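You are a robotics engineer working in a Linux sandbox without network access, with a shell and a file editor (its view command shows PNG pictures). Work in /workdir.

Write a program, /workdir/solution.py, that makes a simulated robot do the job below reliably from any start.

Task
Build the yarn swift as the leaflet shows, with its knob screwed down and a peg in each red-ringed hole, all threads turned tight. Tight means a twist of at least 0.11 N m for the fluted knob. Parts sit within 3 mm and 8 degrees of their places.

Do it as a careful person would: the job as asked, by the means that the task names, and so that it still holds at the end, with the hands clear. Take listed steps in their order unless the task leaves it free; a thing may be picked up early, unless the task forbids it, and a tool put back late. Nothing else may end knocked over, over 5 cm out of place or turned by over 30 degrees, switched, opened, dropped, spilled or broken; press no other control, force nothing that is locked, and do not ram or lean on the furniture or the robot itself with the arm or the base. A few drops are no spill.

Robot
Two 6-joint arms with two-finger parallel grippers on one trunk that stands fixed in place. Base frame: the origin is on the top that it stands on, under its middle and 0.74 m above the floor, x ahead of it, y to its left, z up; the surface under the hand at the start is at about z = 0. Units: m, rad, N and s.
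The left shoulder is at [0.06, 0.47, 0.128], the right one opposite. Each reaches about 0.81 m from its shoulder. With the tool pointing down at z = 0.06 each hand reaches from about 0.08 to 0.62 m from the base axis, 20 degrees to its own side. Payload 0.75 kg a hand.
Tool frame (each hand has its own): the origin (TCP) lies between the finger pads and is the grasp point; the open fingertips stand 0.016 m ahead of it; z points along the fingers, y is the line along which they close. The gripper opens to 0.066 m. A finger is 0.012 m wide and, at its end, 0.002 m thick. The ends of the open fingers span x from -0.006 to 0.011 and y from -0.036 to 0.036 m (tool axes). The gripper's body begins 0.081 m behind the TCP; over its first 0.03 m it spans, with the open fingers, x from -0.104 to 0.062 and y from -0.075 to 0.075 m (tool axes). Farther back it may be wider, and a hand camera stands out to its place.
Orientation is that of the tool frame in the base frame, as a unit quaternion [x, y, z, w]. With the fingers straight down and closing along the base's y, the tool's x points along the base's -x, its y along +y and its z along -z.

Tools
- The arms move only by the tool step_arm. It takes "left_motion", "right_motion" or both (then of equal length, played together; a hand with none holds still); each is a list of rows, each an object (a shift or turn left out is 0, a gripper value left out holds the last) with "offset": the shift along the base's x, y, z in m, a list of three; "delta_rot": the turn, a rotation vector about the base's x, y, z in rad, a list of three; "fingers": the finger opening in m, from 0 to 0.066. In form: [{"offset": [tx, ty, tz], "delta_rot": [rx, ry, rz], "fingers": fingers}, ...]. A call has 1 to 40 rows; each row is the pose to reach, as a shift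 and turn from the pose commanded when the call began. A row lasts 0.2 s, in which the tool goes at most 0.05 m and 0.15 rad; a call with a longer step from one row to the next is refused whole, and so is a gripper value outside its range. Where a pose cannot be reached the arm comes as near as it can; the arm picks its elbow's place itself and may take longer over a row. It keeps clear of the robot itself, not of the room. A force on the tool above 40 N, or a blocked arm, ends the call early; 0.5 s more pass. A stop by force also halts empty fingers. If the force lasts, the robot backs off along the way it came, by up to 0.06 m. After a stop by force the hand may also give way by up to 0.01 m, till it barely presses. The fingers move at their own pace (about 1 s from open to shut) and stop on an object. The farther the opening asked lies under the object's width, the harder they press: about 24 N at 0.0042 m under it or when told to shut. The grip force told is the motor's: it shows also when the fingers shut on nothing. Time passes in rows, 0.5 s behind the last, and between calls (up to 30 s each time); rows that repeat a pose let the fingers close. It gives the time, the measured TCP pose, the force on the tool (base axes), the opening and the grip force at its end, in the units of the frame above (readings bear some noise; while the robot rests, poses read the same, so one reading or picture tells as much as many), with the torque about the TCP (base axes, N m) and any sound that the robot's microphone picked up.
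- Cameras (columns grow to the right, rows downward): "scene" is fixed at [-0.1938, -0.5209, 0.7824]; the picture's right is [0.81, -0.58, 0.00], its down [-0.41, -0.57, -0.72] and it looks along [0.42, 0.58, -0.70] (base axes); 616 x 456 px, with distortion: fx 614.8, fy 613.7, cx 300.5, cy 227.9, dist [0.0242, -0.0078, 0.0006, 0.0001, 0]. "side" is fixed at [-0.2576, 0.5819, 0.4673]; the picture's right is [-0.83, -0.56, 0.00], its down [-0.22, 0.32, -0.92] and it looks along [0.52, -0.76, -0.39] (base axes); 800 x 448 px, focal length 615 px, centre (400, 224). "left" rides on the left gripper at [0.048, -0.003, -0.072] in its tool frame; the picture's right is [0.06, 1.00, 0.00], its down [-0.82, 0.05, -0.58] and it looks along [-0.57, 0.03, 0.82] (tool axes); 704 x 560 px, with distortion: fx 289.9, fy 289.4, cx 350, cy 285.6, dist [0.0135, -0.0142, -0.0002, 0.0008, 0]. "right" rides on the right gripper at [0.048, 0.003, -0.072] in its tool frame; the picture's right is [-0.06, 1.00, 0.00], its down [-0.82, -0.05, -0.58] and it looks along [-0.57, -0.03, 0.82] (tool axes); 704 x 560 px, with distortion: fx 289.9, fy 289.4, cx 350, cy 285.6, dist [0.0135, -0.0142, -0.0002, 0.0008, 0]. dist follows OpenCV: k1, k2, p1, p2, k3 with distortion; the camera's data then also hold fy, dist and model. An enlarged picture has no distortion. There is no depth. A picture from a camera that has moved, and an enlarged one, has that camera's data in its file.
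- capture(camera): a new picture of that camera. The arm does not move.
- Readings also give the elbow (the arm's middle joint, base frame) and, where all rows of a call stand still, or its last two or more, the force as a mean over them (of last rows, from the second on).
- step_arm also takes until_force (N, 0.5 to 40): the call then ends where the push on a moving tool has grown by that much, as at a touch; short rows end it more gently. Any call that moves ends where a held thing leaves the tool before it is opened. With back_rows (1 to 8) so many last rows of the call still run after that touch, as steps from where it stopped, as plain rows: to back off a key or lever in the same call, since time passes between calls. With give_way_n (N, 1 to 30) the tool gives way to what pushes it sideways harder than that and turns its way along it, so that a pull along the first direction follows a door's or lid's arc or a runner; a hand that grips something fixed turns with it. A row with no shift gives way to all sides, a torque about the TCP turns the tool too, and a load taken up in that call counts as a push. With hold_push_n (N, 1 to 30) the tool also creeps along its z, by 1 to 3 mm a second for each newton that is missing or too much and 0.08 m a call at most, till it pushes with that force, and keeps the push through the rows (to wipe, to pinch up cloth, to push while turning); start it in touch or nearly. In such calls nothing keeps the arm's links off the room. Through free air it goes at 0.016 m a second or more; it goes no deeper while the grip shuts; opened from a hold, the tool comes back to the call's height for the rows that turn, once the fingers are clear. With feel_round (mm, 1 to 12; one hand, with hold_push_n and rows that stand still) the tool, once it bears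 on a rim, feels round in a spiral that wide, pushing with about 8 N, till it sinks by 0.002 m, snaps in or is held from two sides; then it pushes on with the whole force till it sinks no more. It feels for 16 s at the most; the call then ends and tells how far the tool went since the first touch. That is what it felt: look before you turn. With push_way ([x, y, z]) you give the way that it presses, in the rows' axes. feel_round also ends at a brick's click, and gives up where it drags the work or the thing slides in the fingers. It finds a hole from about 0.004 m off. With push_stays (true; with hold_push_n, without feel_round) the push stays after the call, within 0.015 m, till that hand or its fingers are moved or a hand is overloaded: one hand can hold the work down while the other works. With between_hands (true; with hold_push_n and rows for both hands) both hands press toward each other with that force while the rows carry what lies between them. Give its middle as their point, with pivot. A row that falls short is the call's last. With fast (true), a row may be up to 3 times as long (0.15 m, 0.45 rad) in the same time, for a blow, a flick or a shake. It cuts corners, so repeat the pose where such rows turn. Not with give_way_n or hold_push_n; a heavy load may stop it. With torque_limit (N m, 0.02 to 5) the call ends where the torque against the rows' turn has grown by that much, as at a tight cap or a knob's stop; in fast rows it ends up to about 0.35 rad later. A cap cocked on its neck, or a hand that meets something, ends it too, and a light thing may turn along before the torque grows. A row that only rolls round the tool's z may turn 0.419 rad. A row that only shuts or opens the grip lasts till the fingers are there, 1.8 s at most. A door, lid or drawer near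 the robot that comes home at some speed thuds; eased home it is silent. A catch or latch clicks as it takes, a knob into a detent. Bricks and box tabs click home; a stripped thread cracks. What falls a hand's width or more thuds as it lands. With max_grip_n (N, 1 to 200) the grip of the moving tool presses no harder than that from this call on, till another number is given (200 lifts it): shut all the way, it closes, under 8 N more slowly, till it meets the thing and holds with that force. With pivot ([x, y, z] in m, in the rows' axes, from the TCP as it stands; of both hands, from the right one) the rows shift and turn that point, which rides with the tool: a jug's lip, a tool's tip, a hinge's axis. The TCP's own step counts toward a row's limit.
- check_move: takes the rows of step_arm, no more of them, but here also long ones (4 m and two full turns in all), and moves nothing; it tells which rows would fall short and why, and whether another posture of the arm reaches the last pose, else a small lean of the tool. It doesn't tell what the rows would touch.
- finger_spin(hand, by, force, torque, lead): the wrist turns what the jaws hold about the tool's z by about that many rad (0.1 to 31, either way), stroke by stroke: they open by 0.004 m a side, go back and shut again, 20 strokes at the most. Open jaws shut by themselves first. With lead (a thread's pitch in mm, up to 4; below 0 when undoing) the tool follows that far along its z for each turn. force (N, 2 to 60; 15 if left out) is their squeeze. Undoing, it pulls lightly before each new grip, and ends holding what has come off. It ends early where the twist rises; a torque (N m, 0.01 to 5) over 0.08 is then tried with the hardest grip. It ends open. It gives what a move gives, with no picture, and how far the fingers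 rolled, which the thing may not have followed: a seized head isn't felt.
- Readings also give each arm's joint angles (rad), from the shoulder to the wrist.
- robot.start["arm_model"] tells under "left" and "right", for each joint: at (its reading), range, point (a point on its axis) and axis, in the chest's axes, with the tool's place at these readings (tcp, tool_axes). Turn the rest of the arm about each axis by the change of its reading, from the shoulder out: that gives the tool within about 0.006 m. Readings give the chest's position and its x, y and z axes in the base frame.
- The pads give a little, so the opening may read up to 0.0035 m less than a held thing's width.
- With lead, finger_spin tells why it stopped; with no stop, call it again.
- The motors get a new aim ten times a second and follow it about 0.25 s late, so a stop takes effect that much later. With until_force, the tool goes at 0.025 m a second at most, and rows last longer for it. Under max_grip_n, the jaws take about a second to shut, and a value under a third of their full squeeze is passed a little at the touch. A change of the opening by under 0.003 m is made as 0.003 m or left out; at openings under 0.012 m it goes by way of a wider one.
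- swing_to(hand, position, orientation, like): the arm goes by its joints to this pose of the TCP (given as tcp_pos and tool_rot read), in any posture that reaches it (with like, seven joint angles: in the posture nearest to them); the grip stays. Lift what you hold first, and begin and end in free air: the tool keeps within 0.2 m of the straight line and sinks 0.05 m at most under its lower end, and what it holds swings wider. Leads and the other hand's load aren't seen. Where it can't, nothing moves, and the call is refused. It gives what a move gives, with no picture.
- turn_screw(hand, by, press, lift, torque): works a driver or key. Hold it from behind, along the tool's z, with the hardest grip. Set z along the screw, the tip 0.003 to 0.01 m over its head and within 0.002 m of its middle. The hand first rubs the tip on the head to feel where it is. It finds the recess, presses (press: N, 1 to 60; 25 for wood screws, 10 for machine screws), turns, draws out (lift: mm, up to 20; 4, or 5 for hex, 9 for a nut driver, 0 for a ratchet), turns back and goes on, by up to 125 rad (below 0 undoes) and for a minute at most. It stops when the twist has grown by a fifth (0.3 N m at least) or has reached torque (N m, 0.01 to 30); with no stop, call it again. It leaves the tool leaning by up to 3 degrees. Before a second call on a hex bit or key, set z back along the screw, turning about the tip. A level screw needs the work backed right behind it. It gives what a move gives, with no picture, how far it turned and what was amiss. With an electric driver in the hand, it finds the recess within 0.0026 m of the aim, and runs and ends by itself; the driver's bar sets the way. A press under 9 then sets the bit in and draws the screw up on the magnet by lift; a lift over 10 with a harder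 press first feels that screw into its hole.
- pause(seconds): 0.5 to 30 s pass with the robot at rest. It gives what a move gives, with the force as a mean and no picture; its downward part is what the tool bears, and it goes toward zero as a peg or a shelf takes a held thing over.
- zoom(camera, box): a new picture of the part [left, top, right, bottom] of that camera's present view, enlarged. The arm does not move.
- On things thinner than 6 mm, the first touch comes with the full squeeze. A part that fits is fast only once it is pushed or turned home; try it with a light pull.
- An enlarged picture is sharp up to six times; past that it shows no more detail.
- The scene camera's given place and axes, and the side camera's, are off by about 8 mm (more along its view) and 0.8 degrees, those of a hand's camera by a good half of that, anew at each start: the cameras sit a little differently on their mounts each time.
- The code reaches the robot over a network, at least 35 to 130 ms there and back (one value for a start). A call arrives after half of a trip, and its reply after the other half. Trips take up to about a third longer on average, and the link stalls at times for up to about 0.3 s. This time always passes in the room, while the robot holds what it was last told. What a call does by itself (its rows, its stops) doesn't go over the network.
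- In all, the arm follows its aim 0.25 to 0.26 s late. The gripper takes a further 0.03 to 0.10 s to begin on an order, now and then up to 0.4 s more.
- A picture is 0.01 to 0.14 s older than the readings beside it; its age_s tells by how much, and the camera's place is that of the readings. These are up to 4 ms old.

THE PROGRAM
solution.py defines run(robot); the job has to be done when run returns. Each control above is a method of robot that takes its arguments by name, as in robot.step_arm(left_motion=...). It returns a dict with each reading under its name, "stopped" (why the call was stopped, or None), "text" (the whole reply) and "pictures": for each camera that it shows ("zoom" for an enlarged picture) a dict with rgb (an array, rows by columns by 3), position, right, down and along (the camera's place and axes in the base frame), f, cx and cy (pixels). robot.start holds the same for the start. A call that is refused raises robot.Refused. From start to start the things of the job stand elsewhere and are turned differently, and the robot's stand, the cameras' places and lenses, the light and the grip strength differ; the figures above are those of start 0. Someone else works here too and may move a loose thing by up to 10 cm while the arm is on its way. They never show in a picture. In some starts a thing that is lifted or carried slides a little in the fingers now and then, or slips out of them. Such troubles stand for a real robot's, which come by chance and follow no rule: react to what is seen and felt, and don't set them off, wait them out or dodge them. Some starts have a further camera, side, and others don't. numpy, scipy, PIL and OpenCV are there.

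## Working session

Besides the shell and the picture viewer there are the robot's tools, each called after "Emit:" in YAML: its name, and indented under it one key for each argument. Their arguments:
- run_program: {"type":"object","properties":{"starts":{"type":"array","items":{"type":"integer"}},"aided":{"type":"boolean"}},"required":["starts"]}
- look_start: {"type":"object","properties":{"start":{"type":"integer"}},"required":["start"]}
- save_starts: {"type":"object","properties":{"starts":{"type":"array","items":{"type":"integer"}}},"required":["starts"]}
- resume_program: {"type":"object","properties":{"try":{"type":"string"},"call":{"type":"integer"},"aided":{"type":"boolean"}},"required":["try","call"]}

Start 0 reads:
time: 0.0
left_tcp_pos: [0.2872, 0.0086, 0.2238]
left_tool_rot: [0.004, 1.0, 0.011, -0.006]
left_wrist_force: [0.3, -0.6, 0.1]
left_torque: [-0.01, 0.0, -0.01]
left_gripper_width: 0.0659
left_grip_force: 0.1
left_joint angles: [1.114, 0.691, 0.0, 0.531, 0.002, 1.944, 1.103]
left_elbow: [0.1652, 0.2569, 0.3212]
right_tcp_pos: [0.3451, -0.3816, 0.2632]
right_tool_rot: [-0.001, 1.0, -0.004, -0.009]
right_wrist_force: [0.0, 0.1, -0.3]
right_torque: [0.02, 0.01, 0.0]
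right_gripper_width: 0.0659
right_grip_force: 0.0
right_joint angles: [0.302, -0.185, 0.0, 1.658, -0.002, 1.686, 0.298]
right_elbow: [0.0629, -0.469, 0.4339]
chest position: [0.0001, -0.0002, 0.1281]
chest axes: [[1.0, 0.0, 0.0], [0.0, 1.0, 0.0], [0.0, 0.0, 1.0]]
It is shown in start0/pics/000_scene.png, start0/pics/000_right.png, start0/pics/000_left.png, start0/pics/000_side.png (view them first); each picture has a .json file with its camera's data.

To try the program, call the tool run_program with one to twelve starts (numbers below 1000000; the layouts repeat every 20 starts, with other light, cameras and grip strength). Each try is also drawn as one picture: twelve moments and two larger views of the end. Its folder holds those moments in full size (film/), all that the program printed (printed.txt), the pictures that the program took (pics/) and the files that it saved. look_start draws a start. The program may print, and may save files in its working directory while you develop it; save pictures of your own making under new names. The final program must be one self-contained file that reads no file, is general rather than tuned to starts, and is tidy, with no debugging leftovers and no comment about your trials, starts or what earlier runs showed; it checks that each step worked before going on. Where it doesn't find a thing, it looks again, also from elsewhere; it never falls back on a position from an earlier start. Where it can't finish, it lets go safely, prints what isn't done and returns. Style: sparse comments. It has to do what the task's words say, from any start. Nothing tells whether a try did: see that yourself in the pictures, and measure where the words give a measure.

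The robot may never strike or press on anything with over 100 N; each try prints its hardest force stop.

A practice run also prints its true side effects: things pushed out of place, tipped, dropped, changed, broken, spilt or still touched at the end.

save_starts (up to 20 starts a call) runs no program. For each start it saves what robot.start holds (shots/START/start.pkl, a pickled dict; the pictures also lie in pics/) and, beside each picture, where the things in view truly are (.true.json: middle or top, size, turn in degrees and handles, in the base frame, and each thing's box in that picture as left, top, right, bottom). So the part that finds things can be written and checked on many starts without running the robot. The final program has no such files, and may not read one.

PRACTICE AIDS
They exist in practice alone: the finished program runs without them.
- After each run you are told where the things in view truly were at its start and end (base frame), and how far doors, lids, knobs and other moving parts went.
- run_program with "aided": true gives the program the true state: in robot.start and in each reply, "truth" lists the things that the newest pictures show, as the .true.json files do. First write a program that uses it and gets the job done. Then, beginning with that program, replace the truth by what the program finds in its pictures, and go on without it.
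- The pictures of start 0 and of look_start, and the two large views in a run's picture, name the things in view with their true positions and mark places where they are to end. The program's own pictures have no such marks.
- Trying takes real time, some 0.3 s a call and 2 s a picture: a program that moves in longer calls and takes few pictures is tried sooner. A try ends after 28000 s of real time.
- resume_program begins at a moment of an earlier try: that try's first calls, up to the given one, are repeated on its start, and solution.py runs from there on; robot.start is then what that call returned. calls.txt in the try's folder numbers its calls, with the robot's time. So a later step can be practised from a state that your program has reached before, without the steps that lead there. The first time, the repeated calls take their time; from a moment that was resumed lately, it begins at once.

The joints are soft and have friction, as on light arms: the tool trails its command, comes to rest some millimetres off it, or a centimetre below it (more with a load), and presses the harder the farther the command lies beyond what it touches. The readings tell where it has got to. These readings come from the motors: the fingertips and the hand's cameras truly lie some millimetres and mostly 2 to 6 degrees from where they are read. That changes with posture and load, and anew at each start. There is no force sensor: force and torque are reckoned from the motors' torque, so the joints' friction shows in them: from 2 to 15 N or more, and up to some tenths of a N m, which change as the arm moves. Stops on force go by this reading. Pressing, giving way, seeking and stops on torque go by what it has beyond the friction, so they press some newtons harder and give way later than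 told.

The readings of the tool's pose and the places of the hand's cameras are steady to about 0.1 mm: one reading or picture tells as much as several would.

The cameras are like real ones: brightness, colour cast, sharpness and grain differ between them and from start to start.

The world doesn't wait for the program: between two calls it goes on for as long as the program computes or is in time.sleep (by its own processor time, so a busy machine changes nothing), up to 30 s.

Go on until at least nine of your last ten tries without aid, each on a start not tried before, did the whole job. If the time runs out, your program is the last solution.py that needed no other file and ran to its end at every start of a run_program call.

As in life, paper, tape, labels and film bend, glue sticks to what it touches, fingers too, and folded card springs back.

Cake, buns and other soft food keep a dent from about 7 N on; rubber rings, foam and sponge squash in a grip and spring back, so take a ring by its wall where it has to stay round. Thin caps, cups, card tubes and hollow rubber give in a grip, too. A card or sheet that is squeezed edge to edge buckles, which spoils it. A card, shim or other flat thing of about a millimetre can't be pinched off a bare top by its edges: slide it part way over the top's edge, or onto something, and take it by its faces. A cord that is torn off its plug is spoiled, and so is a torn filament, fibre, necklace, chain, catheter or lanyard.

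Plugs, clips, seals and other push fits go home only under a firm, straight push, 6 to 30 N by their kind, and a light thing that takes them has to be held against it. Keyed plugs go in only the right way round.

```bash
cd /workdir; ls -laR . | head -50; for f in start0/pics/*.json; do echo $f; cat $f; echo; done; nproc; free -g; python3 -V
```

```text
.:
total 16
drwxr-xr-x  4 agent agent 4096 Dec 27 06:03 .
drwxr-xr-x 22 root  root  4096 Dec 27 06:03 ..
drwxr-xr-x  2 agent agent 4096 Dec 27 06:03 pics
drwxr-xr-x  3 agent agent 4096 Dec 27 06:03 start0

./pics:
total 8
drwxr-xr-x 2 agent agent 4096 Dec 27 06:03 .
drwxr-xr-x 4 agent agent 4096 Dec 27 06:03 ..

./start0:
total 12
drwxr-xr-x 3 agent agent 4096 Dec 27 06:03 .
drwxr-xr-x 4 agent agent 4096 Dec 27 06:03 ..
drwxr-xr-x 2 agent agent 4096 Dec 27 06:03 pics

./start0/pics:
total 1956
drwxr-xr-x 2 agent agent   4096 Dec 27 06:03 .
drwxr-xr-x 3 agent agent   4096 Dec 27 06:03 ..
-rw-r--r-- 1 agent agent    275 Jan  1  1970 000_left.json
-rw-r--r-- 1 agent agent 487488 Jan  1  1970 000_left.png
-rw-r--r-- 1 agent agent    280 Jan  1  1970 000_right.json
-rw-r--r-- 1 agent agent 479191 Jan  1  1970 000_right.png
-rw-r--r-- 1 agent agent    278 Jan  1  1970 000_scene.json
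-rw-r--r-- 1 agent agent 466417 Jan  1  1970 000_scene.png
-rw-r--r-- 1 agent agent    199 Jan  1  1970 000_side.json
-rw-r--r-- 1 agent agent 536763 Jan  1  1970 000_side.png
start0/pics/000_left.json
{"position": [0.2393, 0.0062, 0.2962], "right": [-0.0512, 0.9985, 0.0215], "down": [0.8238, 0.03, 0.5661], "along": [0.5645, 0.0466, -0.8241], "f": 289.9, "cx": 350.0, "cy": 285.6, "fy": 289.4, "dist": [0.0135, -0.0142, -0.0002, 0.0008, 0], "model": "radial", "age_s": 0.013}
start0/pics/000_right.json
{"position": [0.2999, -0.3781, 0.3353], "right": [0.0556, 0.9984, -0.0081], "down": [0.8266, -0.0415, 0.5613], "along": [0.5601, -0.0379, -0.8276], "f": 289.9, "cx": 350.0, "cy": 285.6, "fy": 289.4, "dist": [0.0135, -0.0142, -0.0002, 0.0008, 0], "model": "radial", "age_s": 0.032}
start0/pics/000_scene.json
{"position": [-0.1938, -0.5209, 0.7824], "right": [0.8134, -0.5817, 0.0], "down": [-0.4062, -0.5681, -0.7157], "along": [0.4163, 0.5822, -0.6984], "f": 614.8, "cx": 300.5, "cy": 227.9, "fy": 613.7, "dist": [0.0242, -0.0078, 0.0006, 0.0001, 0], "model": "radial", "age_s": 0.041}
start0/pics/000_side.json
{"position": [-0.2576, 0.5819, 0.4673], "right": [-0.8276, -0.5613, 0.0], "down": [-0.2179, 0.3212, -0.9216], "along": [0.5173, -0.7627, -0.3881], "f": 615.4, "cx": 400.0, "cy": 224.0, "age_s": 0.04}
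2
               total        used        free      shared  buff/cache   available
Mem:               3           0           3           0           0           3
Swap:              0           0           0
Python 3.13.15
```

View /workdir/start0/pics/000_scene.png

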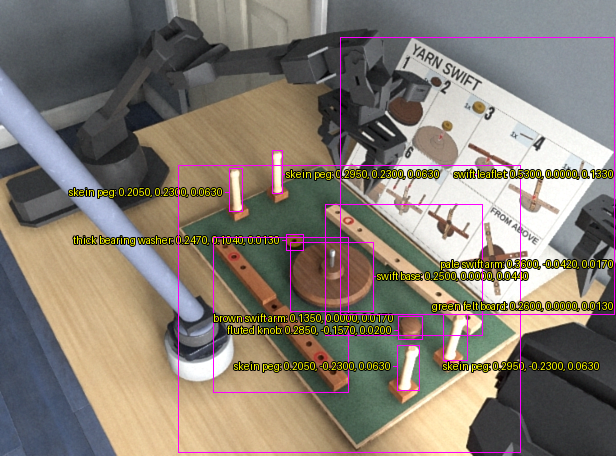

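View /workdir/start0/pics/000_right.png

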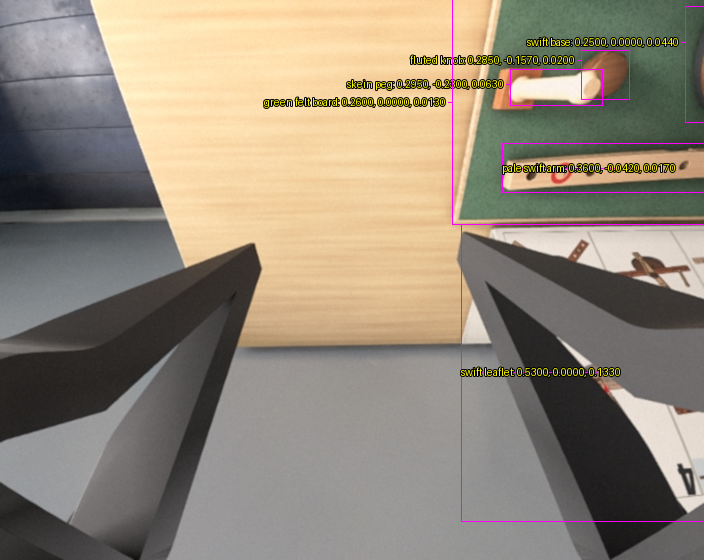

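View /workdir/start0/pics/000_left.png

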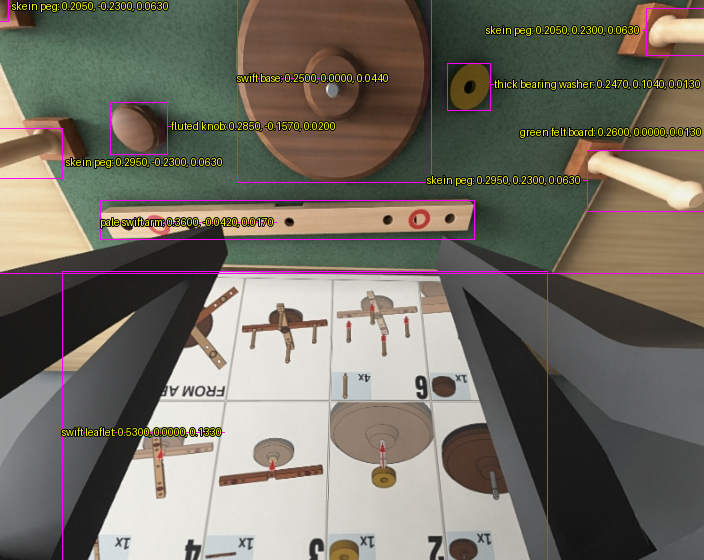

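View /workdir/start0/pics/000_side.png

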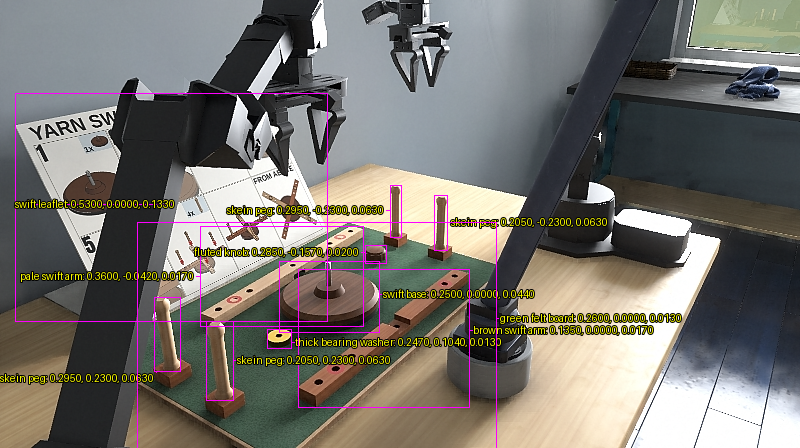

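Emit:
save_starts:
  starts: [0,1,2,3,4,5,6,7,8,9,10,11,12,13,14,15,16,17,18,19]

```text
shots/0: start.pkl, pics/000_scene.true.json, pics/000_right.true.json, pics/000_left.true.json, pics/000_side.true.json
shots/1: start.pkl, pics/000_scene.true.json, pics/000_right.true.json, pics/000_left.true.json, pics/000_side.true.json
shots/2: start.pkl, pics/000_scene.true.json, pics/000_right.true.json, pics/000_left.true.json, pics/000_side.true.json
shots/3: start.pkl, pics/000_scene.true.json, pics/000_right.true.json, pics/000_left.true.json, pics/000_side.true.json
shots/4: start.pkl, pics/000_scene.true.json, pics/000_right.true.json, pics/000_left.true.json, pics/000_side.true.json
shots/5: start.pkl, pics/000_scene.true.json, pics/000_right.true.json, pics/000_left.true.json, pics/000_side.true.json
shots/6: start.pkl, pics/000_scene.true.json, pics/000_right.true.json, pics/000_left.true.json, pics/000_side.true.json
shots/7: start.pkl, pics/000_scene.true.json, pics/000_right.true.json, pics/000_left.true.json, pics/000_side.true.json
shots/8: start.pkl, pics/000_scene.true.json, pics/000_right.true.json, pics/000_left.true.json, pics/000_side.true.json
shots/9: start.pkl, pics/000_scene.true.json, pics/000_right.true.json, pics/000_left.true.json, pics/000_side.true.json
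shots/10: start.pkl, pics/000_scene.true.json, pics/000_right.true.json, pics/000_left.true.json, pics/000_side.true.json
shots/11: start.pkl, pics/000_scene.true.json, pics/000_right.true.json, pics/000_left.true.json, pics/000_side.true.json
shots/12: start.pkl, pics/000_scene.true.json, pics/000_right.true.json, pics/000_left.true.json, pics/000_side.true.json
shots/13: start.pkl, pics/000_scene.true.json, pics/000_right.true.json, pics/000_left.true.json, pics/000_side.true.json
shots/14: start.pkl, pics/000_scene.true.json, pics/000_right.true.json, pics/000_left.true.json, pics/000_side.true.json
shots/15: start.pkl, pics/000_scene.true.json, pics/000_right.true.json, pics/000_left.true.json, pics/000_side.true.json
shots/16: start.pkl, pics/000_scene.true.json, pics/000_right.true.json, pics/000_left.true.json, pics/000_side.true.json
shots/17: start.pkl, pics/000_scene.true.json, pics/000_right.true.json, pics/000_left.true.json, pics/000_side.true.json
shots/18: start.pkl, pics/000_scene.true.json, pics/000_right.true.json, pics/000_left.true.json, pics/000_side.true.json
shots/19: start.pkl, pics/000_scene.true.json, pics/000_right.true.json, pics/000_left.true.json, pics/000_side.true.json
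```

```bash
cd /workdir; ls -R shots/0 shots/1; cat shots/0/pics/000_scene.true.json; echo; python3 -c "
import pickle
d=pickle.load(open('shots/0/start.pkl','rb'))
for k,v in d.items():
    if k=='pictures':
        for c,p in v.items(): print(c,{a:(b if a!='rgb' else b.shape) for a,b in p.items()})
    else: print(k,':',v)
"; pip list 2>/dev/null
```

```text
shots/0:
pics
start.pkl

shots/0/pics:
000_left.json
000_left.png
000_left.true.json
000_right.json
000_right.png
000_right.true.json
000_scene.json
000_scene.png
000_scene.true.json
000_side.json
000_side.png
000_side.true.json

shots/1:
pics
start.pkl

shots/1/pics:
000_left.json
000_left.png
000_left.true.json
000_right.json
000_right.png
000_right.true.json
000_scene.json
000_scene.png
000_scene.true.json
000_side.json
000_side.png
000_side.true.json
{"time_s": 0.0, "things": [{"name": "swift base", "centre": [0.25, 0.0, 0.044], "size": [0.14, 0.14, 0.07], "yaw": -90.0, "tilt": 0, "foot_top_z": [0.009, 0.079], "box": [290, 242, 373, 311]}, {"name": "thick bearing washer", "centre": [0.247, 0.104, 0.013], "size": [0.03, 0.03, 0.008], "yaw": 97.0, "tilt": 0, "foot_top_z": [0.009, 0.017], "box": [286, 234, 303, 250]}, {"name": "brown swift arm", "centre": [0.135, 0.0, 0.017], "size": [0.35, 0.026, 0.016], "yaw": -90.0, "tilt": 0, "foot_top_z": [0.009, 0.025], "box": [213, 237, 348, 392]}, {"name": "pale swift arm", "centre": [0.36, -0.042, 0.017], "size": [0.35, 0.026, 0.016], "yaw": 93.0, "tilt": 0, "foot_top_z": [0.009, 0.025], "box": [325, 204, 482, 335]}, {"name": "skein peg", "centre": [0.295, -0.23, 0.063], "size": [0.019, 0.019, 0.104], "yaw": -90.0, "tilt": 0, "foot_top_z": [0.011, 0.115], "box": [443, 314, 467, 360]}, {"name": "skein peg", "centre": [0.295, 0.23, 0.063], "size": [0.019, 0.019, 0.104], "yaw":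 -90.0, "tilt": 0, "foot_top_z": [0.011, 0.115], "box": [272, 150, 282, 193]}, {"name": "skein peg", "centre": [0.205, -0.23, 0.063], "size": [0.019, 0.019, 0.104], "yaw": -90.0, "tilt": 0, "foot_top_z": [0.011, 0.115], "box": [397, 345, 419, 390]}, {"name": "skein peg", "centre": [0.205, 0.23, 0.063], "size": [0.019, 0.019, 0.104], "yaw": -90.0, "tilt": 0, "foot_top_z": [0.011, 0.115], "box": [229, 168, 242, 211]}, {"name": "fluted knob", "centre": [0.285, -0.157, 0.02], "size": [0.036, 0.036, 0.021], "yaw": 104.0, "tilt": 0, "foot_top_z": [0.009, 0.03], "box": [398, 316, 422, 339]}, {"name": "green felt board", "centre": [0.26, 0.0, 0.013], "size": [0.52, 0.33, 0.025], "yaw": -90.0, "tilt": 0, "foot_top_z": [0.0, 0.025], "box": [178, 165, 520, 452]}, {"name": "swift leaflet", "centre": [0.53, 0.0, 0.133], "size": [0.42, 0.193, 0.265], "yaw": -90.0, "tilt": 0, "foot_top_z": [0.0, 0.265], "box": [340, 37, 614, 314]}]}
stopped : None
text : time: 0.0
left_tcp_pos: [0.2872, 0.0086, 0.2238]
left_tool_rot: [0.004, 1.0, 0.011, -0.006]
left_wrist_force: [0.3, -0.6, 0.1]
left_torque: [-0.01, 0.0, -0.01]
left_gripper_width: 0.0659
left_grip_force: 0.1
left_joint angles: [1.114, 0.691, 0.0, 0.531, 0.002, 1.944, 1.103]
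left_elbow: [0.1652, 0.2569, 0.3212]
right_tcp_pos: [0.3451, -0.3816, 0.2632]
right_tool_rot: [-0.001, 1.0, -0.004, -0.009]
right_wrist_force: [0.0, 0.1, -0.3]
right_torque: [0.02, 0.01, 0.0]
right_gripper_width: 0.0659
right_grip_force: 0.0
right_joint angles: [0.302, -0.185, 0.0, 1.658, -0.002, 1.686, 0.298]
right_elbow: [0.0629, -0.469, 0.4339]
chest position: [0.0001, -0.0002, 0.1281]
chest axes: [[1.0, 0.0, 0.0], [0.0, 1.0, 0.0], [0.0, 0.0, 1.0]]
time : 0.0
left_tcp_pos : [0.2872, 0.0086, 0.2238]
left_tool_rot : [0.004, 1.0, 0.011, -0.006]
left_wrist_force : [0.3, -0.6, 0.1]
left_torque : [-0.01, 0.0, -0.01]
left_gripper_width : 0.0659
left_grip_force : 0.1
left_joint angles : [1.114, 0.691, 0.0, 0.531, 0.002, 1.944, 1.103]
left_elbow : [0.1652, 0.2569, 0.3212]
right_tcp_pos : [0.3451, -0.3816, 0.2632]
right_tool_rot : [-0.001, 1.0, -0.004, -0.009]
right_wrist_force : [0.0, 0.1, -0.3]
right_torque : [0.02, 0.01, 0.0]
right_gripper_width : 0.0659
right_grip_force : 0.0
right_joint angles : [0.302, -0.185, 0.0, 1.658, -0.002, 1.686, 0.298]
right_elbow : [0.0629, -0.469, 0.4339]
chest position : [0.0001, -0.0002, 0.1281]
chest axes : [[1.0, 0.0, 0.0], [0.0, 1.0, 0.0], [0.0, 0.0, 1.0]]
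scene {'position': array([-0.1938, -0.5209,  0.7824]), 'right': array([ 0.8134, -0.5817,  0.    ]), 'down': array([-0.4062, -0.5681, -0.7157]), 'along': array([ 0.4163,  0.5822, -0.6984]), 'f': 614.8, 'cx': 300.5, 'cy': 227.9, 'fy': 613.7, 'dist': array([ 0.0242, -0.0078,  0.0006,  0.0001,  0.    ]), 'model': 'radial', 'age_s': 0.041, 'rgb': (456, 616, 3)}
right {'position': array([ 0.2999, -0.3781,  0.3353]), 'right': array([ 0.0556,  0.9984, -0.0081]), 'down': array([ 0.8266, -0.0415,  0.5613]), 'along': array([ 0.5601, -0.0379, -0.8276]), 'f': 289.9, 'cx': 350.0, 'cy': 285.6, 'fy': 289.4, 'dist': array([ 0.0135, -0.0142, -0.0002,  0.0008,  0.    ]), 'model': 'radial', 'age_s': 0.032, 'rgb': (560, 704, 3)}
left {'position': array([0.2393, 0.0062, 0.2962]), 'right': array([-0.0512,  0.9985,  0.0215]), 'down': array([0.8238, 0.03  , 0.5661]), 'along': array([ 0.5645,  0.0466, -0.8241]), 'f': 289.9, 'cx': 350.0, 'cy': 285.6, 'fy': 289.4, 'dist': array([ 0.0135, -0.0142, -0.0002,  0.0008,  0.    ]), 'model': 'radial', 'age_s': 0.013, 'rgb': (560, 704, 3)}
side {'position': array([-0.2576,  0.5819,  0.4673]), 'right': array([-0.8276, -0.5613,  0.    ]), 'down': array([-0.2179,  0.3212, -0.9216]), 'along': array([ 0.5173, -0.7627, -0.3881]), 'f': 615.4, 'cx': 400.0, 'cy': 224.0, 'age_s': 0.04, 'rgb': (448, 800, 3)}
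arm_model : {'left': {'at': [1.113, 0.69202, 0.0, 0.52988, 0.00175, 1.94412, 1.1034], 'range': [[-3.05433, 3.05433], [-1.81514, 1.22173], [0.0, 0.0], [0.03491, 3.10669], [-3.05433, 3.05433], [-1.8326, 2.19911], [-3.05433, 3.05433]], 'point': [[0.06, 0.47, -0.048], [0.06, 0.47, 0.0], [0.06, 0.47, 0.0], [0.1649, 0.2571, 0.193], [0.2479, 0.0885, 0.2614], [0.2894, 0.0042, 0.2956], [0.2881, 0.0065, 0.1909]], 'axis': [[0.0, 0.0, -1.0], [0.8971, 0.4419, 0.0], [0.0, 0.0, 0.0], [0.8971, 0.4419, 0.0], [-0.4153, 0.843, -0.3419], [0.8973, 0.4413, -0.0017], [0.0123, -0.0212, 0.9997]], 'slides': [False, False, False, False, False, False, False], 'tcp': [0.2871, 0.0085, 0.0959], 'tool_axes': [[-0.9999, 0.0095, 0.0117], [0.0097, 0.9997, 0.021], [-0.0115, 0.0212, -0.9997]]}, 'right': {'at': [0.30212, -0.18413, 0.0, 1.65841, -0.00157, 1.68616, 0.29863], 'range': [[-3.05433, 3.05433], [-1.81514, 1.22173], [0.0, 0.0], [0.03491, 3.10669], [-3.05433, 3.05433], [-1.8326, 2.19911], [-3.05433, 3.05433]], 'point': [[0.06, -0.47, -0.048], [0.06, -0.47, 0.0], [0.06, -0.47, 0.0], [0.0634, -0.4689, 0.3059], [0.2535, -0.4097, 0.3251], [0.3485, -0.3801, 0.3348], [0.3467, -0.3808, 0.23]], 'axis': [[0.0, 0.0, 1.0], [-0.2976, 0.9547, 0.0], [0.0, 0.0, 0.0], [-0.2976, 0.9547, 0.0], [0.9503, 0.2962, 0.0963], [-0.2975, 0.9547, -0.0015], [-0.0175, -0.0071, -0.9998]], 'slides': [False, False, False, False, False, False, False], 'tcp': [0.3451, -0.3815, 0.1351], 'tool_axes': [[-0.9999, -0.0025, 0.0167], [-0.0026, 1.0, -0.007], [-0.0167, -0.0071, -0.9998]]}}
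```

```bash
cd /workdir; cat > /tmp/a.py <<'E'
import json,glob,pickle,numpy as np
for s in range(20):
    th={}
    L=[]
    for f in sorted(glob.glob(f'shots/{s}/pics/*.true.json')):
        for t in json.load(open(f))['things']:
            k=(t['name'],tuple(t['centre']))
            if k not in th: th[k]=t
    d=pickle.load(open(f'shots/{s}/start.pkl','rb'))
    print('==',s,list(d['pictures']),d['left_tcp_pos'],d['right_tcp_pos'],d['chest position'],d['pictures']['scene']['position'],d['pictures']['scene']['rgb'].shape,d['pictures']['left']['rgb'].shape,d['pictures']['left']['f'])
    for k,t in sorted(th.items()):
        print('   ',t['name'],t['centre'],t['size'],t['yaw'],t['tilt'],t['foot_top_z'],{a:b for a,b in t.items() if a not in('name','centre','size','yaw','tilt','foot_top_z','box')} or '')
E
python3 /tmp/a.py | head -150; python3 -c "import cv2,scipy,numpy;print(cv2.__version__,scipy.__version__,numpy.__version__)"; python3 -c "import matplotlib"; python3 -c "import mujoco"; which gcc
```

```text
== 0 ['scene', 'right', 'left', 'side'] [0.2872, 0.0086, 0.2238] [0.3451, -0.3816, 0.2632] [0.0001, -0.0002, 0.1281] [-0.1938 -0.5209  0.7824] (456, 616, 3) (560, 704, 3) 289.9
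    brown swift arm [0.135, 0.0, 0.017] [0.35, 0.026, 0.016] -90.0 0 [0.009, 0.025] 
    fluted knob [0.285, -0.157, 0.02] [0.036, 0.036, 0.021] 104.0 0 [0.009, 0.03] 
    green felt board [0.26, 0.0, 0.013] [0.52, 0.33, 0.025] -90.0 0 [0.0, 0.025] 
    pale swift arm [0.36, -0.042, 0.017] [0.35, 0.026, 0.016] 93.0 0 [0.009, 0.025] 
    skein peg [0.205, -0.23, 0.063] [0.019, 0.019, 0.104] -90.0 0 [0.011, 0.115] 
    skein peg [0.205, 0.23, 0.063] [0.019, 0.019, 0.104] -90.0 0 [0.011, 0.115] 
    skein peg [0.295, -0.23, 0.063] [0.019, 0.019, 0.104] -90.0 0 [0.011, 0.115] 
    skein peg [0.295, 0.23, 0.063] [0.019, 0.019, 0.104] -90.0 0 [0.011, 0.115] 
    swift base [0.25, 0.0, 0.044] [0.14, 0.14, 0.07] -90.0 0 [0.009, 0.079] 
    swift leaflet [0.53, 0.0, 0.133] [0.42, 0.193, 0.265] -90.0 0 [0.0, 0.265] 
    thick bearing washer [0.247, 0.104, 0.013] [0.03, 0.03, 0.008] 97.0 0 [0.009, 0.017] 
== 1 ['scene', 'right', 'left', 'side'] [0.3431, 0.0799, 0.2249] [0.2885, -0.2055, 0.303] [-0.0, -0.0, 0.128] [-0.1097 -0.446   0.7167] (456, 616, 3) (560, 704, 3) 289.9
    brown swift arm [0.206, 0.037, 0.017] [0.35, 0.026, 0.016] -102.0 0 [0.009, 0.025] 
    fluted knob [0.411, -0.11, 0.02] [0.036, 0.036, 0.021] 135.0 0 [0.009, 0.03] 
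    green felt board [0.36, 0.05, 0.013] [0.52, 0.33, 0.025] -90.0 0 [0.0, 0.025] 
    pale swift arm [0.475, 0.05, 0.017] [0.35, 0.026, 0.016] -90.0 0 [0.009, 0.025] 
    skein peg [0.305, -0.18, 0.063] [0.019, 0.019, 0.104] -90.0 0 [0.011, 0.115] 
    skein peg [0.305, 0.28, 0.063] [0.019, 0.019, 0.104] -90.0 0 [0.011, 0.115] 
    skein peg [0.395, -0.18, 0.063] [0.019, 0.019, 0.104] -90.0 0 [0.011, 0.115] 
    skein peg [0.395, 0.28, 0.063] [0.019, 0.019, 0.104] -90.0 0 [0.011, 0.115] 
    swift base [0.35, 0.05, 0.044] [0.14, 0.14, 0.07] -90.0 0 [0.009, 0.079] 
    swift leaflet [0.63, 0.05, 0.133] [0.42, 0.193, 0.265] -90.0 0 [0.0, 0.265] 
    thick bearing washer [0.367, 0.236, 0.013] [0.03, 0.03, 0.008] 152.0 0 [0.009, 0.017] 
== 2 ['scene', 'right', 'left', 'side'] [0.2863, 0.0306, 0.2562] [0.2789, -0.2179, 0.2943] [-0.0002, -0.0, 0.128] [0.6149 0.5852 1.0975] (456, 616, 3) (560, 704, 3) 289.9
    brown swift arm [0.235, 0.0, 0.017] [0.35, 0.026, 0.016] -90.0 0 [0.009, 0.025] 
    fluted knob [0.39, -0.108, 0.02] [0.036, 0.036, 0.021] -112.0 0 [0.009, 0.03] 
    green felt board [0.36, 0.0, 0.013] [0.52, 0.33, 0.025] -90.0 0 [0.0, 0.025] 
    pale swift arm [0.475, 0.0, 0.017] [0.35, 0.026, 0.016] -90.0 0 [0.009, 0.025] 
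    skein peg [0.305, -0.23, 0.063] [0.019, 0.019, 0.104] -90.0 0 [0.011, 0.115] 
    skein peg [0.305, 0.23, 0.063] [0.019, 0.019, 0.104] -90.0 0 [0.011, 0.115] 
    skein peg [0.395, -0.23, 0.063] [0.019, 0.019, 0.104] -90.0 0 [0.011, 0.115] 
    skein peg [0.395, 0.23, 0.063] [0.019, 0.019, 0.104] -90.0 0 [0.011, 0.115] 
    swift base [0.35, 0.0, 0.044] [0.14, 0.14, 0.07] -90.0 0 [0.009, 0.079] 
    swift leaflet [0.63, 0.0, 0.133] [0.42, 0.193, 0.265] -90.0 0 [0.0, 0.265] 
    thick bearing washer [0.345, 0.183, 0.013] [0.03, 0.03, 0.008] -17.0 0 [0.009, 0.017] 
== 3 ['scene', 'right', 'left', 'side'] [0.3398, 0.094, 0.2247] [0.3381, -0.2465, 0.2605] [0.0, -0.0, 0.128] [-0.1015 -0.4403  0.7631] (456, 616, 3) (560, 704, 3) 289.9
    brown swift arm [0.184, -0.056, 0.017] [0.35, 0.026, 0.016] -79.0 11 [0.0, 0.033] 
    fluted knob [0.379, -0.112, 0.02] [0.036, 0.036, 0.021] 172.0 0 [0.009, 0.03] 
    green felt board [0.352, 0.068, 0.013] [0.52, 0.33, 0.025] -90.0 0 [0.0, 0.025] 
    pale swift arm [0.467, 0.069, 0.017] [0.35, 0.026, 0.016] -90.0 0 [0.009, 0.025] 
    skein peg [0.296, 0.298, 0.063] [0.019, 0.019, 0.104] -90.0 0 [0.011, 0.115] 
    skein peg [0.297, -0.162, 0.063] [0.019, 0.019, 0.104] -90.0 0 [0.011, 0.115] 
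    skein peg [0.386, 0.298, 0.063] [0.019, 0.019, 0.104] -90.0 0 [0.011, 0.115] 
    skein peg [0.387, -0.162, 0.063] [0.019, 0.019, 0.104] -90.0 0 [0.011, 0.115] 
    swift base [0.342, 0.068, 0.044] [0.14, 0.14, 0.07] -90.0 0 [0.009, 0.079] 
    swift leaflet [0.63, 0.05, 0.133] [0.42, 0.193, 0.265] -90.0 0 [0.0, 0.265] 
    thick bearing washer [0.372, 0.255, 0.013] [0.03, 0.03, 0.008] -96.0 0 [0.009, 0.017] 
== 4 ['scene', 'right', 'left', 'side'] [0.3494, 0.0435, 0.2252] [0.3185, -0.2713, 0.3072] [-0.0003, -0.0001, 0.1279] [-0.2298 -0.4209  0.7825] (456, 616, 3) (560, 704, 3) 289.9
    brown swift arm [0.236, -0.251, 0.008] [0.35, 0.026, 0.016] 175.0 0 [0.0, 0.016] 
    fluted knob [0.244, -0.132, 0.02] [0.036, 0.036, 0.021] 98.0 0 [0.009, 0.03] 
    green felt board [0.257, 0.059, 0.013] [0.52, 0.33, 0.025] -90.0 0 [0.0, 0.025] 
    pale swift arm [0.242, -0.056, 0.017] [0.35, 0.026, 0.016] -3.0 0 [0.009, 0.025] 
    skein peg [0.201, 0.289, 0.063] [0.019, 0.019, 0.104] -90.0 0 [0.011, 0.115] 
    skein peg [0.202, -0.171, 0.063] [0.019, 0.019, 0.104] -90.0 0 [0.011, 0.115] 
    skein peg [0.291, 0.289, 0.063] [0.019, 0.019, 0.104] -90.0 0 [0.011, 0.115] 
    skein peg [0.292, -0.171, 0.063] [0.019, 0.019, 0.104] -90.0 0 [0.011, 0.115] 
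    swift base [0.325, 0.074, 0.044] [0.14, 0.14, 0.07] -88.0 0 [0.009, 0.079] 
    swift leaflet [0.53, 0.05, 0.133] [0.42, 0.193, 0.265] -90.0 0 [0.0, 0.265] 
    thick bearing washer [0.254, 0.188, 0.013] [0.03, 0.03, 0.008] 165.0 0 [0.009, 0.017] 
== 5 ['scene', 'right', 'left', 'side'] [0.3314, 0.122, 0.2597] [0.3519, -0.2247, 0.2271] [-0.0002, 0.0, 0.1281] [-0.1265 -0.3303  0.7495] (456, 616, 3) (560, 704, 3) 289.9
    brown swift arm [0.248, 0.244, 0.017] [0.35, 0.026, 0.016] -89.0 0 [0.009, 0.025] 
    fluted knob [0.378, -0.118, 0.02] [0.036, 0.036, 0.021] -70.0 0 [0.009, 0.03] 
    green felt board [0.36, 0.05, 0.013] [0.52, 0.33, 0.025] -90.0 0 [0.0, 0.025] 
    pale swift arm [0.475, 0.05, 0.017] [0.35, 0.026, 0.016] -90.0 0 [0.009, 0.025] 
    skein peg [0.305, -0.18, 0.063] [0.019, 0.019, 0.104] -90.0 0 [0.011, 0.115] 
    skein peg [0.305, 0.28, 0.063] [0.019, 0.019, 0.104] -90.0 0 [0.011, 0.115] 
    skein peg [0.395, -0.18, 0.063] [0.019, 0.019, 0.104] -90.0 0 [0.011, 0.115] 
    skein peg [0.395, 0.28, 0.063] [0.019, 0.019, 0.104] -90.0 0 [0.011, 0.115] 
    swift base [0.35, 0.05, 0.044] [0.14, 0.14, 0.07] -90.0 0 [0.009, 0.079] 
    swift leaflet [0.63, 0.05, 0.133] [0.42, 0.193, 0.265] -90.0 0 [0.0, 0.265] 
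    thick bearing washer [0.394, 0.221, 0.013] [0.03, 0.03, 0.008] 37.0 0 [0.009, 0.017] 
== 6 ['scene', 'right', 'left', 'side'] [0.3441, 0.0765, 0.2242] [0.308, -0.1741, 0.2877] [-0.0001, -0.0002, 0.1279] [-0.2685 -0.4129  0.6641] (456, 616, 3) (560, 704, 3) 289.9
    brown swift arm [0.144, 0.007, 0.017] [0.35, 0.026, 0.016] -70.0 7 [0.0, 0.034] 
    fluted knob [0.374, -0.079, 0.02] [0.036, 0.036, 0.021] 12.0 0 [0.009, 0.03] 
    green felt board [0.31, 0.05, 0.013] [0.52, 0.33, 0.025] -90.0 0 [0.0, 0.025] 
    pale swift arm [0.425, 0.05, 0.017] [0.35, 0.026, 0.016] -90.0 0 [0.009, 0.025] 
    skein peg [0.255, -0.18, 0.063] [0.019, 0.019, 0.104] -90.0 0 [0.011, 0.115] 
    skein peg [0.255, 0.28, 0.063] [0.019, 0.019, 0.104] -90.0 0 [0.011, 0.115] 
    skein peg [0.345, -0.18, 0.063] [0.019, 0.019, 0.104] -90.0 0 [0.011, 0.115] 
    skein peg [0.345, 0.28, 0.063] [0.019, 0.019, 0.104] -90.0 0 [0.011, 0.115] 
    swift base [0.3, 0.05, 0.044] [0.14, 0.14, 0.07] -90.0 0 [0.009, 0.079] 
    swift leaflet [0.581, 0.047, 0.133] [0.42, 0.193, 0.265] -90.0 0 [0.0, 0.265] 
    thick bearing washer [0.349, 0.221, 0.013] [0.03, 0.03, 0.008] 142.0 0 [0.009, 0.017] 
== 7 ['scene', 'right', 'left', 'side'] [0.2879, 0.0256, 0.2659] [0.2918, -0.1999, 0.2805] [-0.0001, -0.0001, 0.128] [0.5581 0.467  0.8246] (456, 616, 3) (560, 704, 3) 289.9
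    brown swift arm [0.219, -0.117, 0.017] [0.35, 0.026, 0.016] 88.0 0 [0.009, 0.025] 
    fluted knob [0.407, -0.075, 0.02] [0.036, 0.036, 0.021] 100.0 0 [0.009, 0.03] 
    green felt board [0.36, 0.05, 0.013] [0.52, 0.33, 0.025] -90.0 0 [0.0, 0.025] 
    pale swift arm [0.474, -0.093, 0.017] [0.35, 0.026, 0.016] -95.0 0 [0.009, 0.025] 
    skein peg [0.305, -0.18, 0.063] [0.019, 0.019, 0.104] -90.0 0 [0.011, 0.115] 
    skein peg [0.305, 0.28, 0.063] [0.019, 0.019, 0.104] -90.0 0 [0.011, 0.115] 
    skein peg [0.395, -0.18, 0.063] [0.019, 0.019, 0.104] -90.0 0 [0.011, 0.115] 
    skein peg [0.395, 0.28, 0.063] [0.019, 0.019, 0.104] -90.0 0 [0.011, 0.115] 
    swift base [0.35, 0.05, 0.044] [0.14, 0.14, 0.07] -90.0 0 [0.009, 0.079] 
    swift leaflet [0.63, 0.05, 0.133] [0.42, 0.193, 0.265] -90.0 0 [0.0, 0.265] 
    thick bearing washer [0.368, 0.216, 0.013] [0.03, 0.03, 0.008] -143.0 0 [0.009, 0.017] 
== 8 ['scene', 'right', 'left', 'side'] [0.3475, 0.0568, 0.2254] [0.3583, -0.3214, 0.2501] [0.0, 0.0, 0.128] [-0.2633 -0.474   0.7281] (456, 616, 3) (560, 704, 3) 289.9
    brown swift arm [0.135, 0.05, 0.017] [0.35, 0.026, 0.016] -90.0 0 [0.009, 0.025] 
    fluted knob [0.25, -0.1, 0.02] [0.036, 0.036, 0.021] -90.0 0 [0.009, 0.03] 
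    green felt board [0.26, 0.05, 0.013] [0.52, 0.33, 0.025] -90.0 0 [0.0, 0.025] 
    pale swift arm [0.375, 0.05, 0.017] [0.35, 0.026, 0.016] -90.0 0 [0.009, 0.025] 
    skein peg [0.205, -0.18, 0.063] [0.019, 0.019, 0.104] -90.0 0 [0.011, 0.115] 
    skein peg [0.205, 0.28, 0.063] [0.019, 0.019, 0.104] -90.0 0 [0.011, 0.115] 
    skein peg [0.295, -0.18, 0.063] [0.019, 0.019, 0.104] -90.0 0 [0.011, 0.115] 
    skein peg [0.295, 0.28, 0.063] [0.019, 0.019, 0.104] -90.0 0 [0.011, 0.115] 
    swift base [0.246, 0.028, 0.044] [0.14, 0.14, 0.07] 104.0 0 [0.009, 0.079] 
    swift leaflet [0.53, 0.05, 0.133] [0.42, 0.193, 0.265] -90.0 0 [0.0, 0.265] 
    thick bearing washer [0.248, 0.26, 0.013] [0.03, 0.03, 0.008] -105.0 0 [0.009, 0.017] 
== 9 ['scene', 'right', 'left', 'side'] [0.3455, 0.0675, 0.2243] [0.2987, -0.1888, 0.2769] [0.0, 0.0, 0.128] [-0.1307 -0.3763  0.7636] (456, 616, 3) (560, 704, 3) 289.9
    brown swift arm [0.204, -0.019, 0.017] [0.35, 0.026, 0.016] 93.0 0 [0.009, 0.025] 
    fluted knob [0.414, -0.079, 0.02] [0.036, 0.036, 0.021] 161.0 0 [0.009, 0.03] 
    green felt board [0.36, 0.05, 0.013] [0.52, 0.33, 0.025] -90.0 0 [0.0, 0.025] 
    pale swift arm [0.475, 0.05, 0.017] [0.35, 0.026, 0.016] -90.0 0 [0.009, 0.025] 
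    skein peg [0.305, -0.18, 0.063] [0.019, 0.019, 0.104] -90.0 0 [0.011, 0.115] 
    skein peg [0.305, 0.28, 0.063] [0.019, 0.019, 0.104] -90.0 0 [0.011, 0.115] 
    skein peg [0.395, -0.18, 0.063] [0.019, 0.019, 0.104] -90.0 0 [0.011, 0.115] 
    skein peg [0.395, 0.28, 0.063] [0.019, 0.019, 0.104] -90.0 0 [0.011, 0.115] 
    swift base [0.35, 0.05, 0.044] [0.14, 0.14, 0.07] -90.0 0 [0.009, 0.079] 
    swift leaflet [0.635, 0.058, 0.133] [0.42, 0.193, 0.265] -90.0 0 [0.0, 0.265] 
    thick bearing washer [0.41, 0.155, 0.013] [0.03, 0.03, 0.008] -174.0 0 [0.009, 0.017] 
== 10 ['scene', 'right', 'left', 'side'] [0.3963, 0.4695, 0.2879] [0.3168, -0.416, 0.295] [0.0, 0.0002, 0.128] [-0.4606  0.7729  1.0281] (456, 616, 3) (560, 704, 3) 289.9
    brown swift arm [0.132, -0.043, 0.014] [0.35, 0.026, 0.016] -84.0 12 [0.0, 0.029] 
4.12.0 1.16.1 2.3.5Traceback (most recent call last):
  File "/tmp/a.py", line 12, in <module>
    print('   ',t['name'],t['centre'],t['size'],t['yaw'],t['tilt'],t['foot_top_z'],{a:b for a,b in t.items() if a not in('name','centre','size','yaw','tilt','foot_top_z','box')} or '')
                                      ~^^^^^^^^
KeyError: 'size'
Traceback (most recent call last):
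  File "<string>", line 1, in <module>
    import matplotlib
ModuleNotFoundError: No module named 'matplotlib'
which: no gcc in (/usr/local/sbin:/usr/local/bin:/usr/sbin:/usr/bin:/sbin:/bin)
```

```bash
cd /workdir; cat > /tmp/a.py <<'E'
import json,glob,pickle,numpy as np
for s in range(10,20):
    th={}
    for f in sorted(glob.glob(f'shots/{s}/pics/*.true.json')):
        for t in json.load(open(f))['things']:
            k=(t['name'],tuple(t.get('centre',())))
            if k not in th: th[k]=t
    d=pickle.load(open(f'shots/{s}/start.pkl','rb'))
    print('==',s,list(d['pictures']),d['left_tcp_pos'],d['right_tcp_pos'],d['pictures']['scene']['position'])
    for k,t in sorted(th.items()):
        if 'size' not in t: print('   ',t); continue
        if t['name'] in('skein peg',): print('    peg',t['centre'],end='');continue
        print('   ',t['name'],t['centre'],t['yaw'],t['tilt'],t['foot_top_z'],{a:b for a,b in t.items() if a not in('name','centre','size','yaw','tilt','foot_top_z','box')} or '')
E
python3 /tmp/a.py
python3 - <<'E'
from PIL import Image
for part in range(2):
    W=Image.new('RGB',(616*3,456*4))
    for i in range(10):
        W.paste(Image.open(f'/workdir/shots/{part*10+i}/pics/000_scene.png'),((i%3)*616,(i//3)*456))
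    W.save(f'/tmp/scenes{part}.png')
E
```

```text
== 10 ['scene', 'right', 'left', 'side'] [0.3963, 0.4695, 0.2879] [0.3168, -0.416, 0.295] [-0.4606  0.7729  1.0281]
    brown swift arm [0.132, -0.043, 0.014] -84.0 12 [0.0, 0.029] 
    {'name': 'door lever', 'centre': [0.722, 0.661, 0.281], 'handles': [[0.644, 0.692, 0.282]], 'moves': 'turns', 'axis': [-1.0, 0.0, 0.0], 'pivot': [0.702, 0.622, 0.28], 'now': -0.0, 'shut_open': [0.0, 40.0], 'box': [488, 538, 577, 592]}
    fluted knob [0.316, -0.172, 0.02] -80.0 0 [0.009, 0.03] 
    pale swift arm [0.425, -0.05, 0.017] -90.0 0 [0.009, 0.025] 
    peg [0.255, -0.28, 0.063]    peg [0.255, 0.18, 0.063]    peg [0.345, -0.28, 0.063]    peg [0.345, 0.18, 0.063]    swift base [0.3, -0.05, 0.044] -90.0 0 [0.009, 0.079] 
    thick bearing washer [0.351, 0.05, 0.013] 85.0 0 [0.009, 0.017] 
== 11 ['scene', 'right', 'left', 'side'] [0.2884, -0.0007, 0.2269] [0.2857, -0.2088, 0.3164] [0.5701 0.5361 0.8949]
    brown swift arm [0.249, 0.259, 0.015] 94.0 2 [0.0, 0.03] 
    fluted knob [0.468, -0.263, 0.02] -67.0 0 [0.009, 0.03] 
    green felt board [0.36, -0.05, 0.013] -90.0 0 [0.0, 0.025] 
    pale swift arm [0.475, -0.05, 0.017] -90.0 0 [0.009, 0.025] 
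    peg [0.305, -0.28, 0.063]    peg [0.305, 0.18, 0.063]    peg [0.395, -0.28, 0.063]    peg [0.395, 0.18, 0.063]    swift base [0.35, -0.05, 0.044] -90.0 0 [0.009, 0.079] 
    swift leaflet [0.632, -0.067, 0.133] -90.0 0 [0.0, 0.265] 
    thick bearing washer [0.409, 0.063, 0.013] 101.0 0 [0.009, 0.017] 
== 12 ['scene', 'right', 'left', 'side'] [0.32, 0.1498, 0.227] [0.3141, -0.1595, 0.2271] [-0.2086 -0.3331  0.7492]
    brown swift arm [0.18, 0.181, 0.016] -69.0 7 [0.0, 0.033] 
    fluted knob [0.411, -0.116, 0.02] 8.0 0 [0.009, 0.03] 
    green felt board [0.354, 0.05, 0.013] -89.0 0 [0.0, 0.025] 
    pale swift arm [0.469, 0.052, 0.017] -89.0 0 [0.009, 0.025] 
    peg [0.294, 0.279, 0.063]    peg [0.303, -0.181, 0.063]    peg [0.384, 0.281, 0.063]    peg [0.393, -0.179, 0.063]    swift base [0.367, 0.08, 0.044] 90.0 0 [0.009, 0.079] 
    swift leaflet [0.63, 0.05, 0.133] -90.0 0 [0.0, 0.265] 
    thick bearing washer [0.465, 0.276, 0.013] 17.0 0 [0.009, 0.017] 
== 13 ['scene', 'right', 'left', 'side'] [0.2874, 0.018, 0.2251] [0.4078, -0.4147, 0.2518] [-0.0906 -0.5176  0.7977]
    brown swift arm [0.235, 0.0, 0.017] -90.0 0 [0.009, 0.025] 
    fluted knob [0.359, -0.145, 0.02] 158.0 0 [0.009, 0.03] 
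    green felt board [0.36, 0.0, 0.013] -90.0 0 [0.0, 0.025] 
    pale swift arm [0.475, 0.0, 0.017] -90.0 0 [0.009, 0.025] 
    peg [0.305, -0.23, 0.063]    peg [0.305, 0.23, 0.063]    peg [0.395, -0.23, 0.063]    peg [0.395, 0.23, 0.063]    swift base [0.346, -0.023, 0.044] 7.0 0 [0.009, 0.079] 
    swift leaflet [0.63, -0.02, 0.133] -90.0 0 [0.0, 0.265] 
    thick bearing washer [0.412, 0.146, 0.013] -151.0 0 [0.009, 0.017] 
== 14 ['scene', 'right', 'left', 'side'] [0.3242, 0.1404, 0.2256] [0.3157, -0.1567, 0.226] [-0.2677 -0.3637  0.6723]
    brown swift arm [0.223, 0.308, 0.017] -83.0 0 [0.009, 0.025] 
    fluted knob [0.39, -0.071, 0.02] 40.0 0 [0.009, 0.03] 
    green felt board [0.36, 0.05, 0.013] -90.0 0 [0.0, 0.025] 
    pale swift arm [0.476, 0.004, 0.017] -90.0 0 [0.009, 0.025] 
    peg [0.305, -0.18, 0.063]    peg [0.305, 0.28, 0.063]    peg [0.395, -0.18, 0.063]    peg [0.395, 0.28, 0.063]    swift base [0.35, 0.05, 0.044] -90.0 0 [0.009, 0.079] 
    swift leaflet [0.63, 0.05, 0.133] -90.0 0 [0.0, 0.265] 
    thick bearing washer [0.392, 0.22, 0.013] 70.0 0 [0.009, 0.017] 
== 15 ['scene', 'right', 'left', 'side'] [0.3119, 0.1658, 0.227] [0.3255, -0.1388, 0.2702] [-0.1569 -0.3247  0.7783]
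    brown swift arm [0.197, 0.166, 0.017] 78.0 0 [0.009, 0.025] 
    fluted knob [0.397, -0.054, 0.02] -9.0 0 [0.009, 0.03] 
    green felt board [0.348, 0.101, 0.013] -88.0 0 [0.0, 0.025] 
    pale swift arm [0.472, 0.044, 0.017] 90.0 0 [0.009, 0.025] 
    peg [0.285, 0.329, 0.063]    peg [0.3, -0.131, 0.063]    peg [0.375, 0.332, 0.063]    peg [0.39, -0.128, 0.063]    swift base [0.352, 0.122, 0.044] -99.0 0 [0.009, 0.079] 
    swift leaflet [0.63, 0.05, 0.133] -90.0 0 [0.0, 0.265] 
    thick bearing washer [0.453, 0.252, 0.013] -26.0 0 [0.009, 0.017] 
== 16 ['scene', 'right', 'left', 'side'] [0.3958, 0.6071, 0.2138] [0.3008, -0.291, 0.3174] [-0.0664 -0.4204  0.8867]
    brown swift arm [0.133, -0.104, 0.016] -73.0 7 [0.0, 0.032] 
    {'name': 'door lever', 'centre': [0.722, 0.762, 0.281], 'handles': [[0.644, 0.792, 0.282]], 'moves': 'turns', 'axis': [-1.0, 0.0, 0.0], 'pivot': [0.702, 0.722, 0.28], 'now': -0.0, 'shut_open': [0.0, 40.0]}
    fluted knob [0.421, -0.168, 0.02] -57.0 0 [0.009, 0.03] 
    pale swift arm [0.4, 0.269, 0.017] 91.0 0 [0.009, 0.025] 
    peg [0.246, 0.281, 0.063]    peg [0.254, -0.179, 0.063]    peg [0.336, 0.282, 0.063]    peg [0.344, -0.177, 0.063]    swift base [0.361, -0.042, 0.044] -74.0 0 [0.009, 0.079] 
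    thick bearing washer [0.284, 0.082, 0.013] -122.0 0 [0.009, 0.017] 
== 17 ['scene', 'right', 'left', 'side'] [0.3401, 0.0944, 0.2245] [0.2953, -0.1934, 0.2575] [-0.1535 -0.508   0.6508]
    brown swift arm [0.137, 0.139, 0.017] -74.0 8 [0.0, 0.033] 
    fluted knob [0.297, -0.094, 0.02] -90.0 0 [0.009, 0.03] 
    green felt board [0.306, 0.056, 0.013] -90.0 0 [0.0, 0.025] 
    pale swift arm [0.421, 0.057, 0.017] -90.0 0 [0.009, 0.025] 
    peg [0.25, 0.286, 0.063]    peg [0.253, -0.174, 0.063]    peg [0.34, 0.286, 0.063]    peg [0.343, -0.174, 0.063]    swift base [0.296, 0.056, 0.044] -90.0 0 [0.009, 0.079] 
    swift leaflet [0.582, 0.061, 0.133] -90.0 0 [0.0, 0.265] 
    thick bearing washer [0.317, 0.162, 0.013] 22.0 0 [0.009, 0.017] 
== 18 ['scene', 'right', 'left', 'side'] [0.3426, 0.0832, 0.2246] [0.3484, -0.2301, 0.2272] [-0.4072 -0.757   0.764 ]
    brown swift arm [0.17, 0.032, 0.017] 84.0 0 [0.009, 0.025] 
    fluted knob [0.405, -0.161, 0.02] 99.0 0 [0.009, 0.03] 
    green felt board [0.302, 0.052, 0.013] -92.0 0 [0.0, 0.025] 
    pale swift arm [0.423, 0.106, 0.017] -99.0 0 [0.009, 0.025] 
    peg [0.24, -0.176, 0.063]    peg [0.253, 0.284, 0.063]    peg [0.33, -0.178, 0.063]    peg [0.343, 0.281, 0.063]    swift base [0.292, 0.053, 0.044] -92.0 0 [0.009, 0.079] 
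    swift leaflet [0.58, 0.05, 0.133] -90.0 0 [0.0, 0.265] 
    thick bearing washer [0.298, 0.243, 0.013] 38.0 0 [0.009, 0.017] 
== 19 ['scene', 'right', 'left', 'side'] [0.3955, 0.4707, 0.2417] [0.3545, -0.3097, 0.2489] [-0.1513 -0.3158  0.9171]
    brown swift arm [0.15, -0.1, 0.017] -79.0 0 [0.009, 0.025] 
    {'name': 'door lever', 'centre': [0.722, 0.711, 0.281], 'handles': [[0.644, 0.742, 0.282]], 'moves': 'turns', 'axis': [-1.0, 0.0, 0.0], 'pivot': [0.702, 0.672, 0.28], 'now': -0.0, 'shut_open': [0.0, 40.0]}
    fluted knob [0.448, -0.223, 0.02] -91.0 0 [0.009, 0.03] 
    green felt board [0.31, 0.0, 0.013] -90.0 0 [0.0, 0.025] 
    pale swift arm [0.425, 0.0, 0.017] -90.0 0 [0.009, 0.025] 
    peg [0.255, -0.23, 0.063]    peg [0.255, 0.23, 0.063]    peg [0.345, -0.23, 0.063]    peg [0.345, 0.23, 0.063]    swift base [0.3, 0.0, 0.044] -90.0 0 [0.009, 0.079] 
    swift leaflet [0.582, -0.047, 0.133] -90.0 0 [0.0, 0.265] 
    thick bearing washer [0.422, 0.224, 0.013] 161.0 0 [0.009, 0.017] 
```

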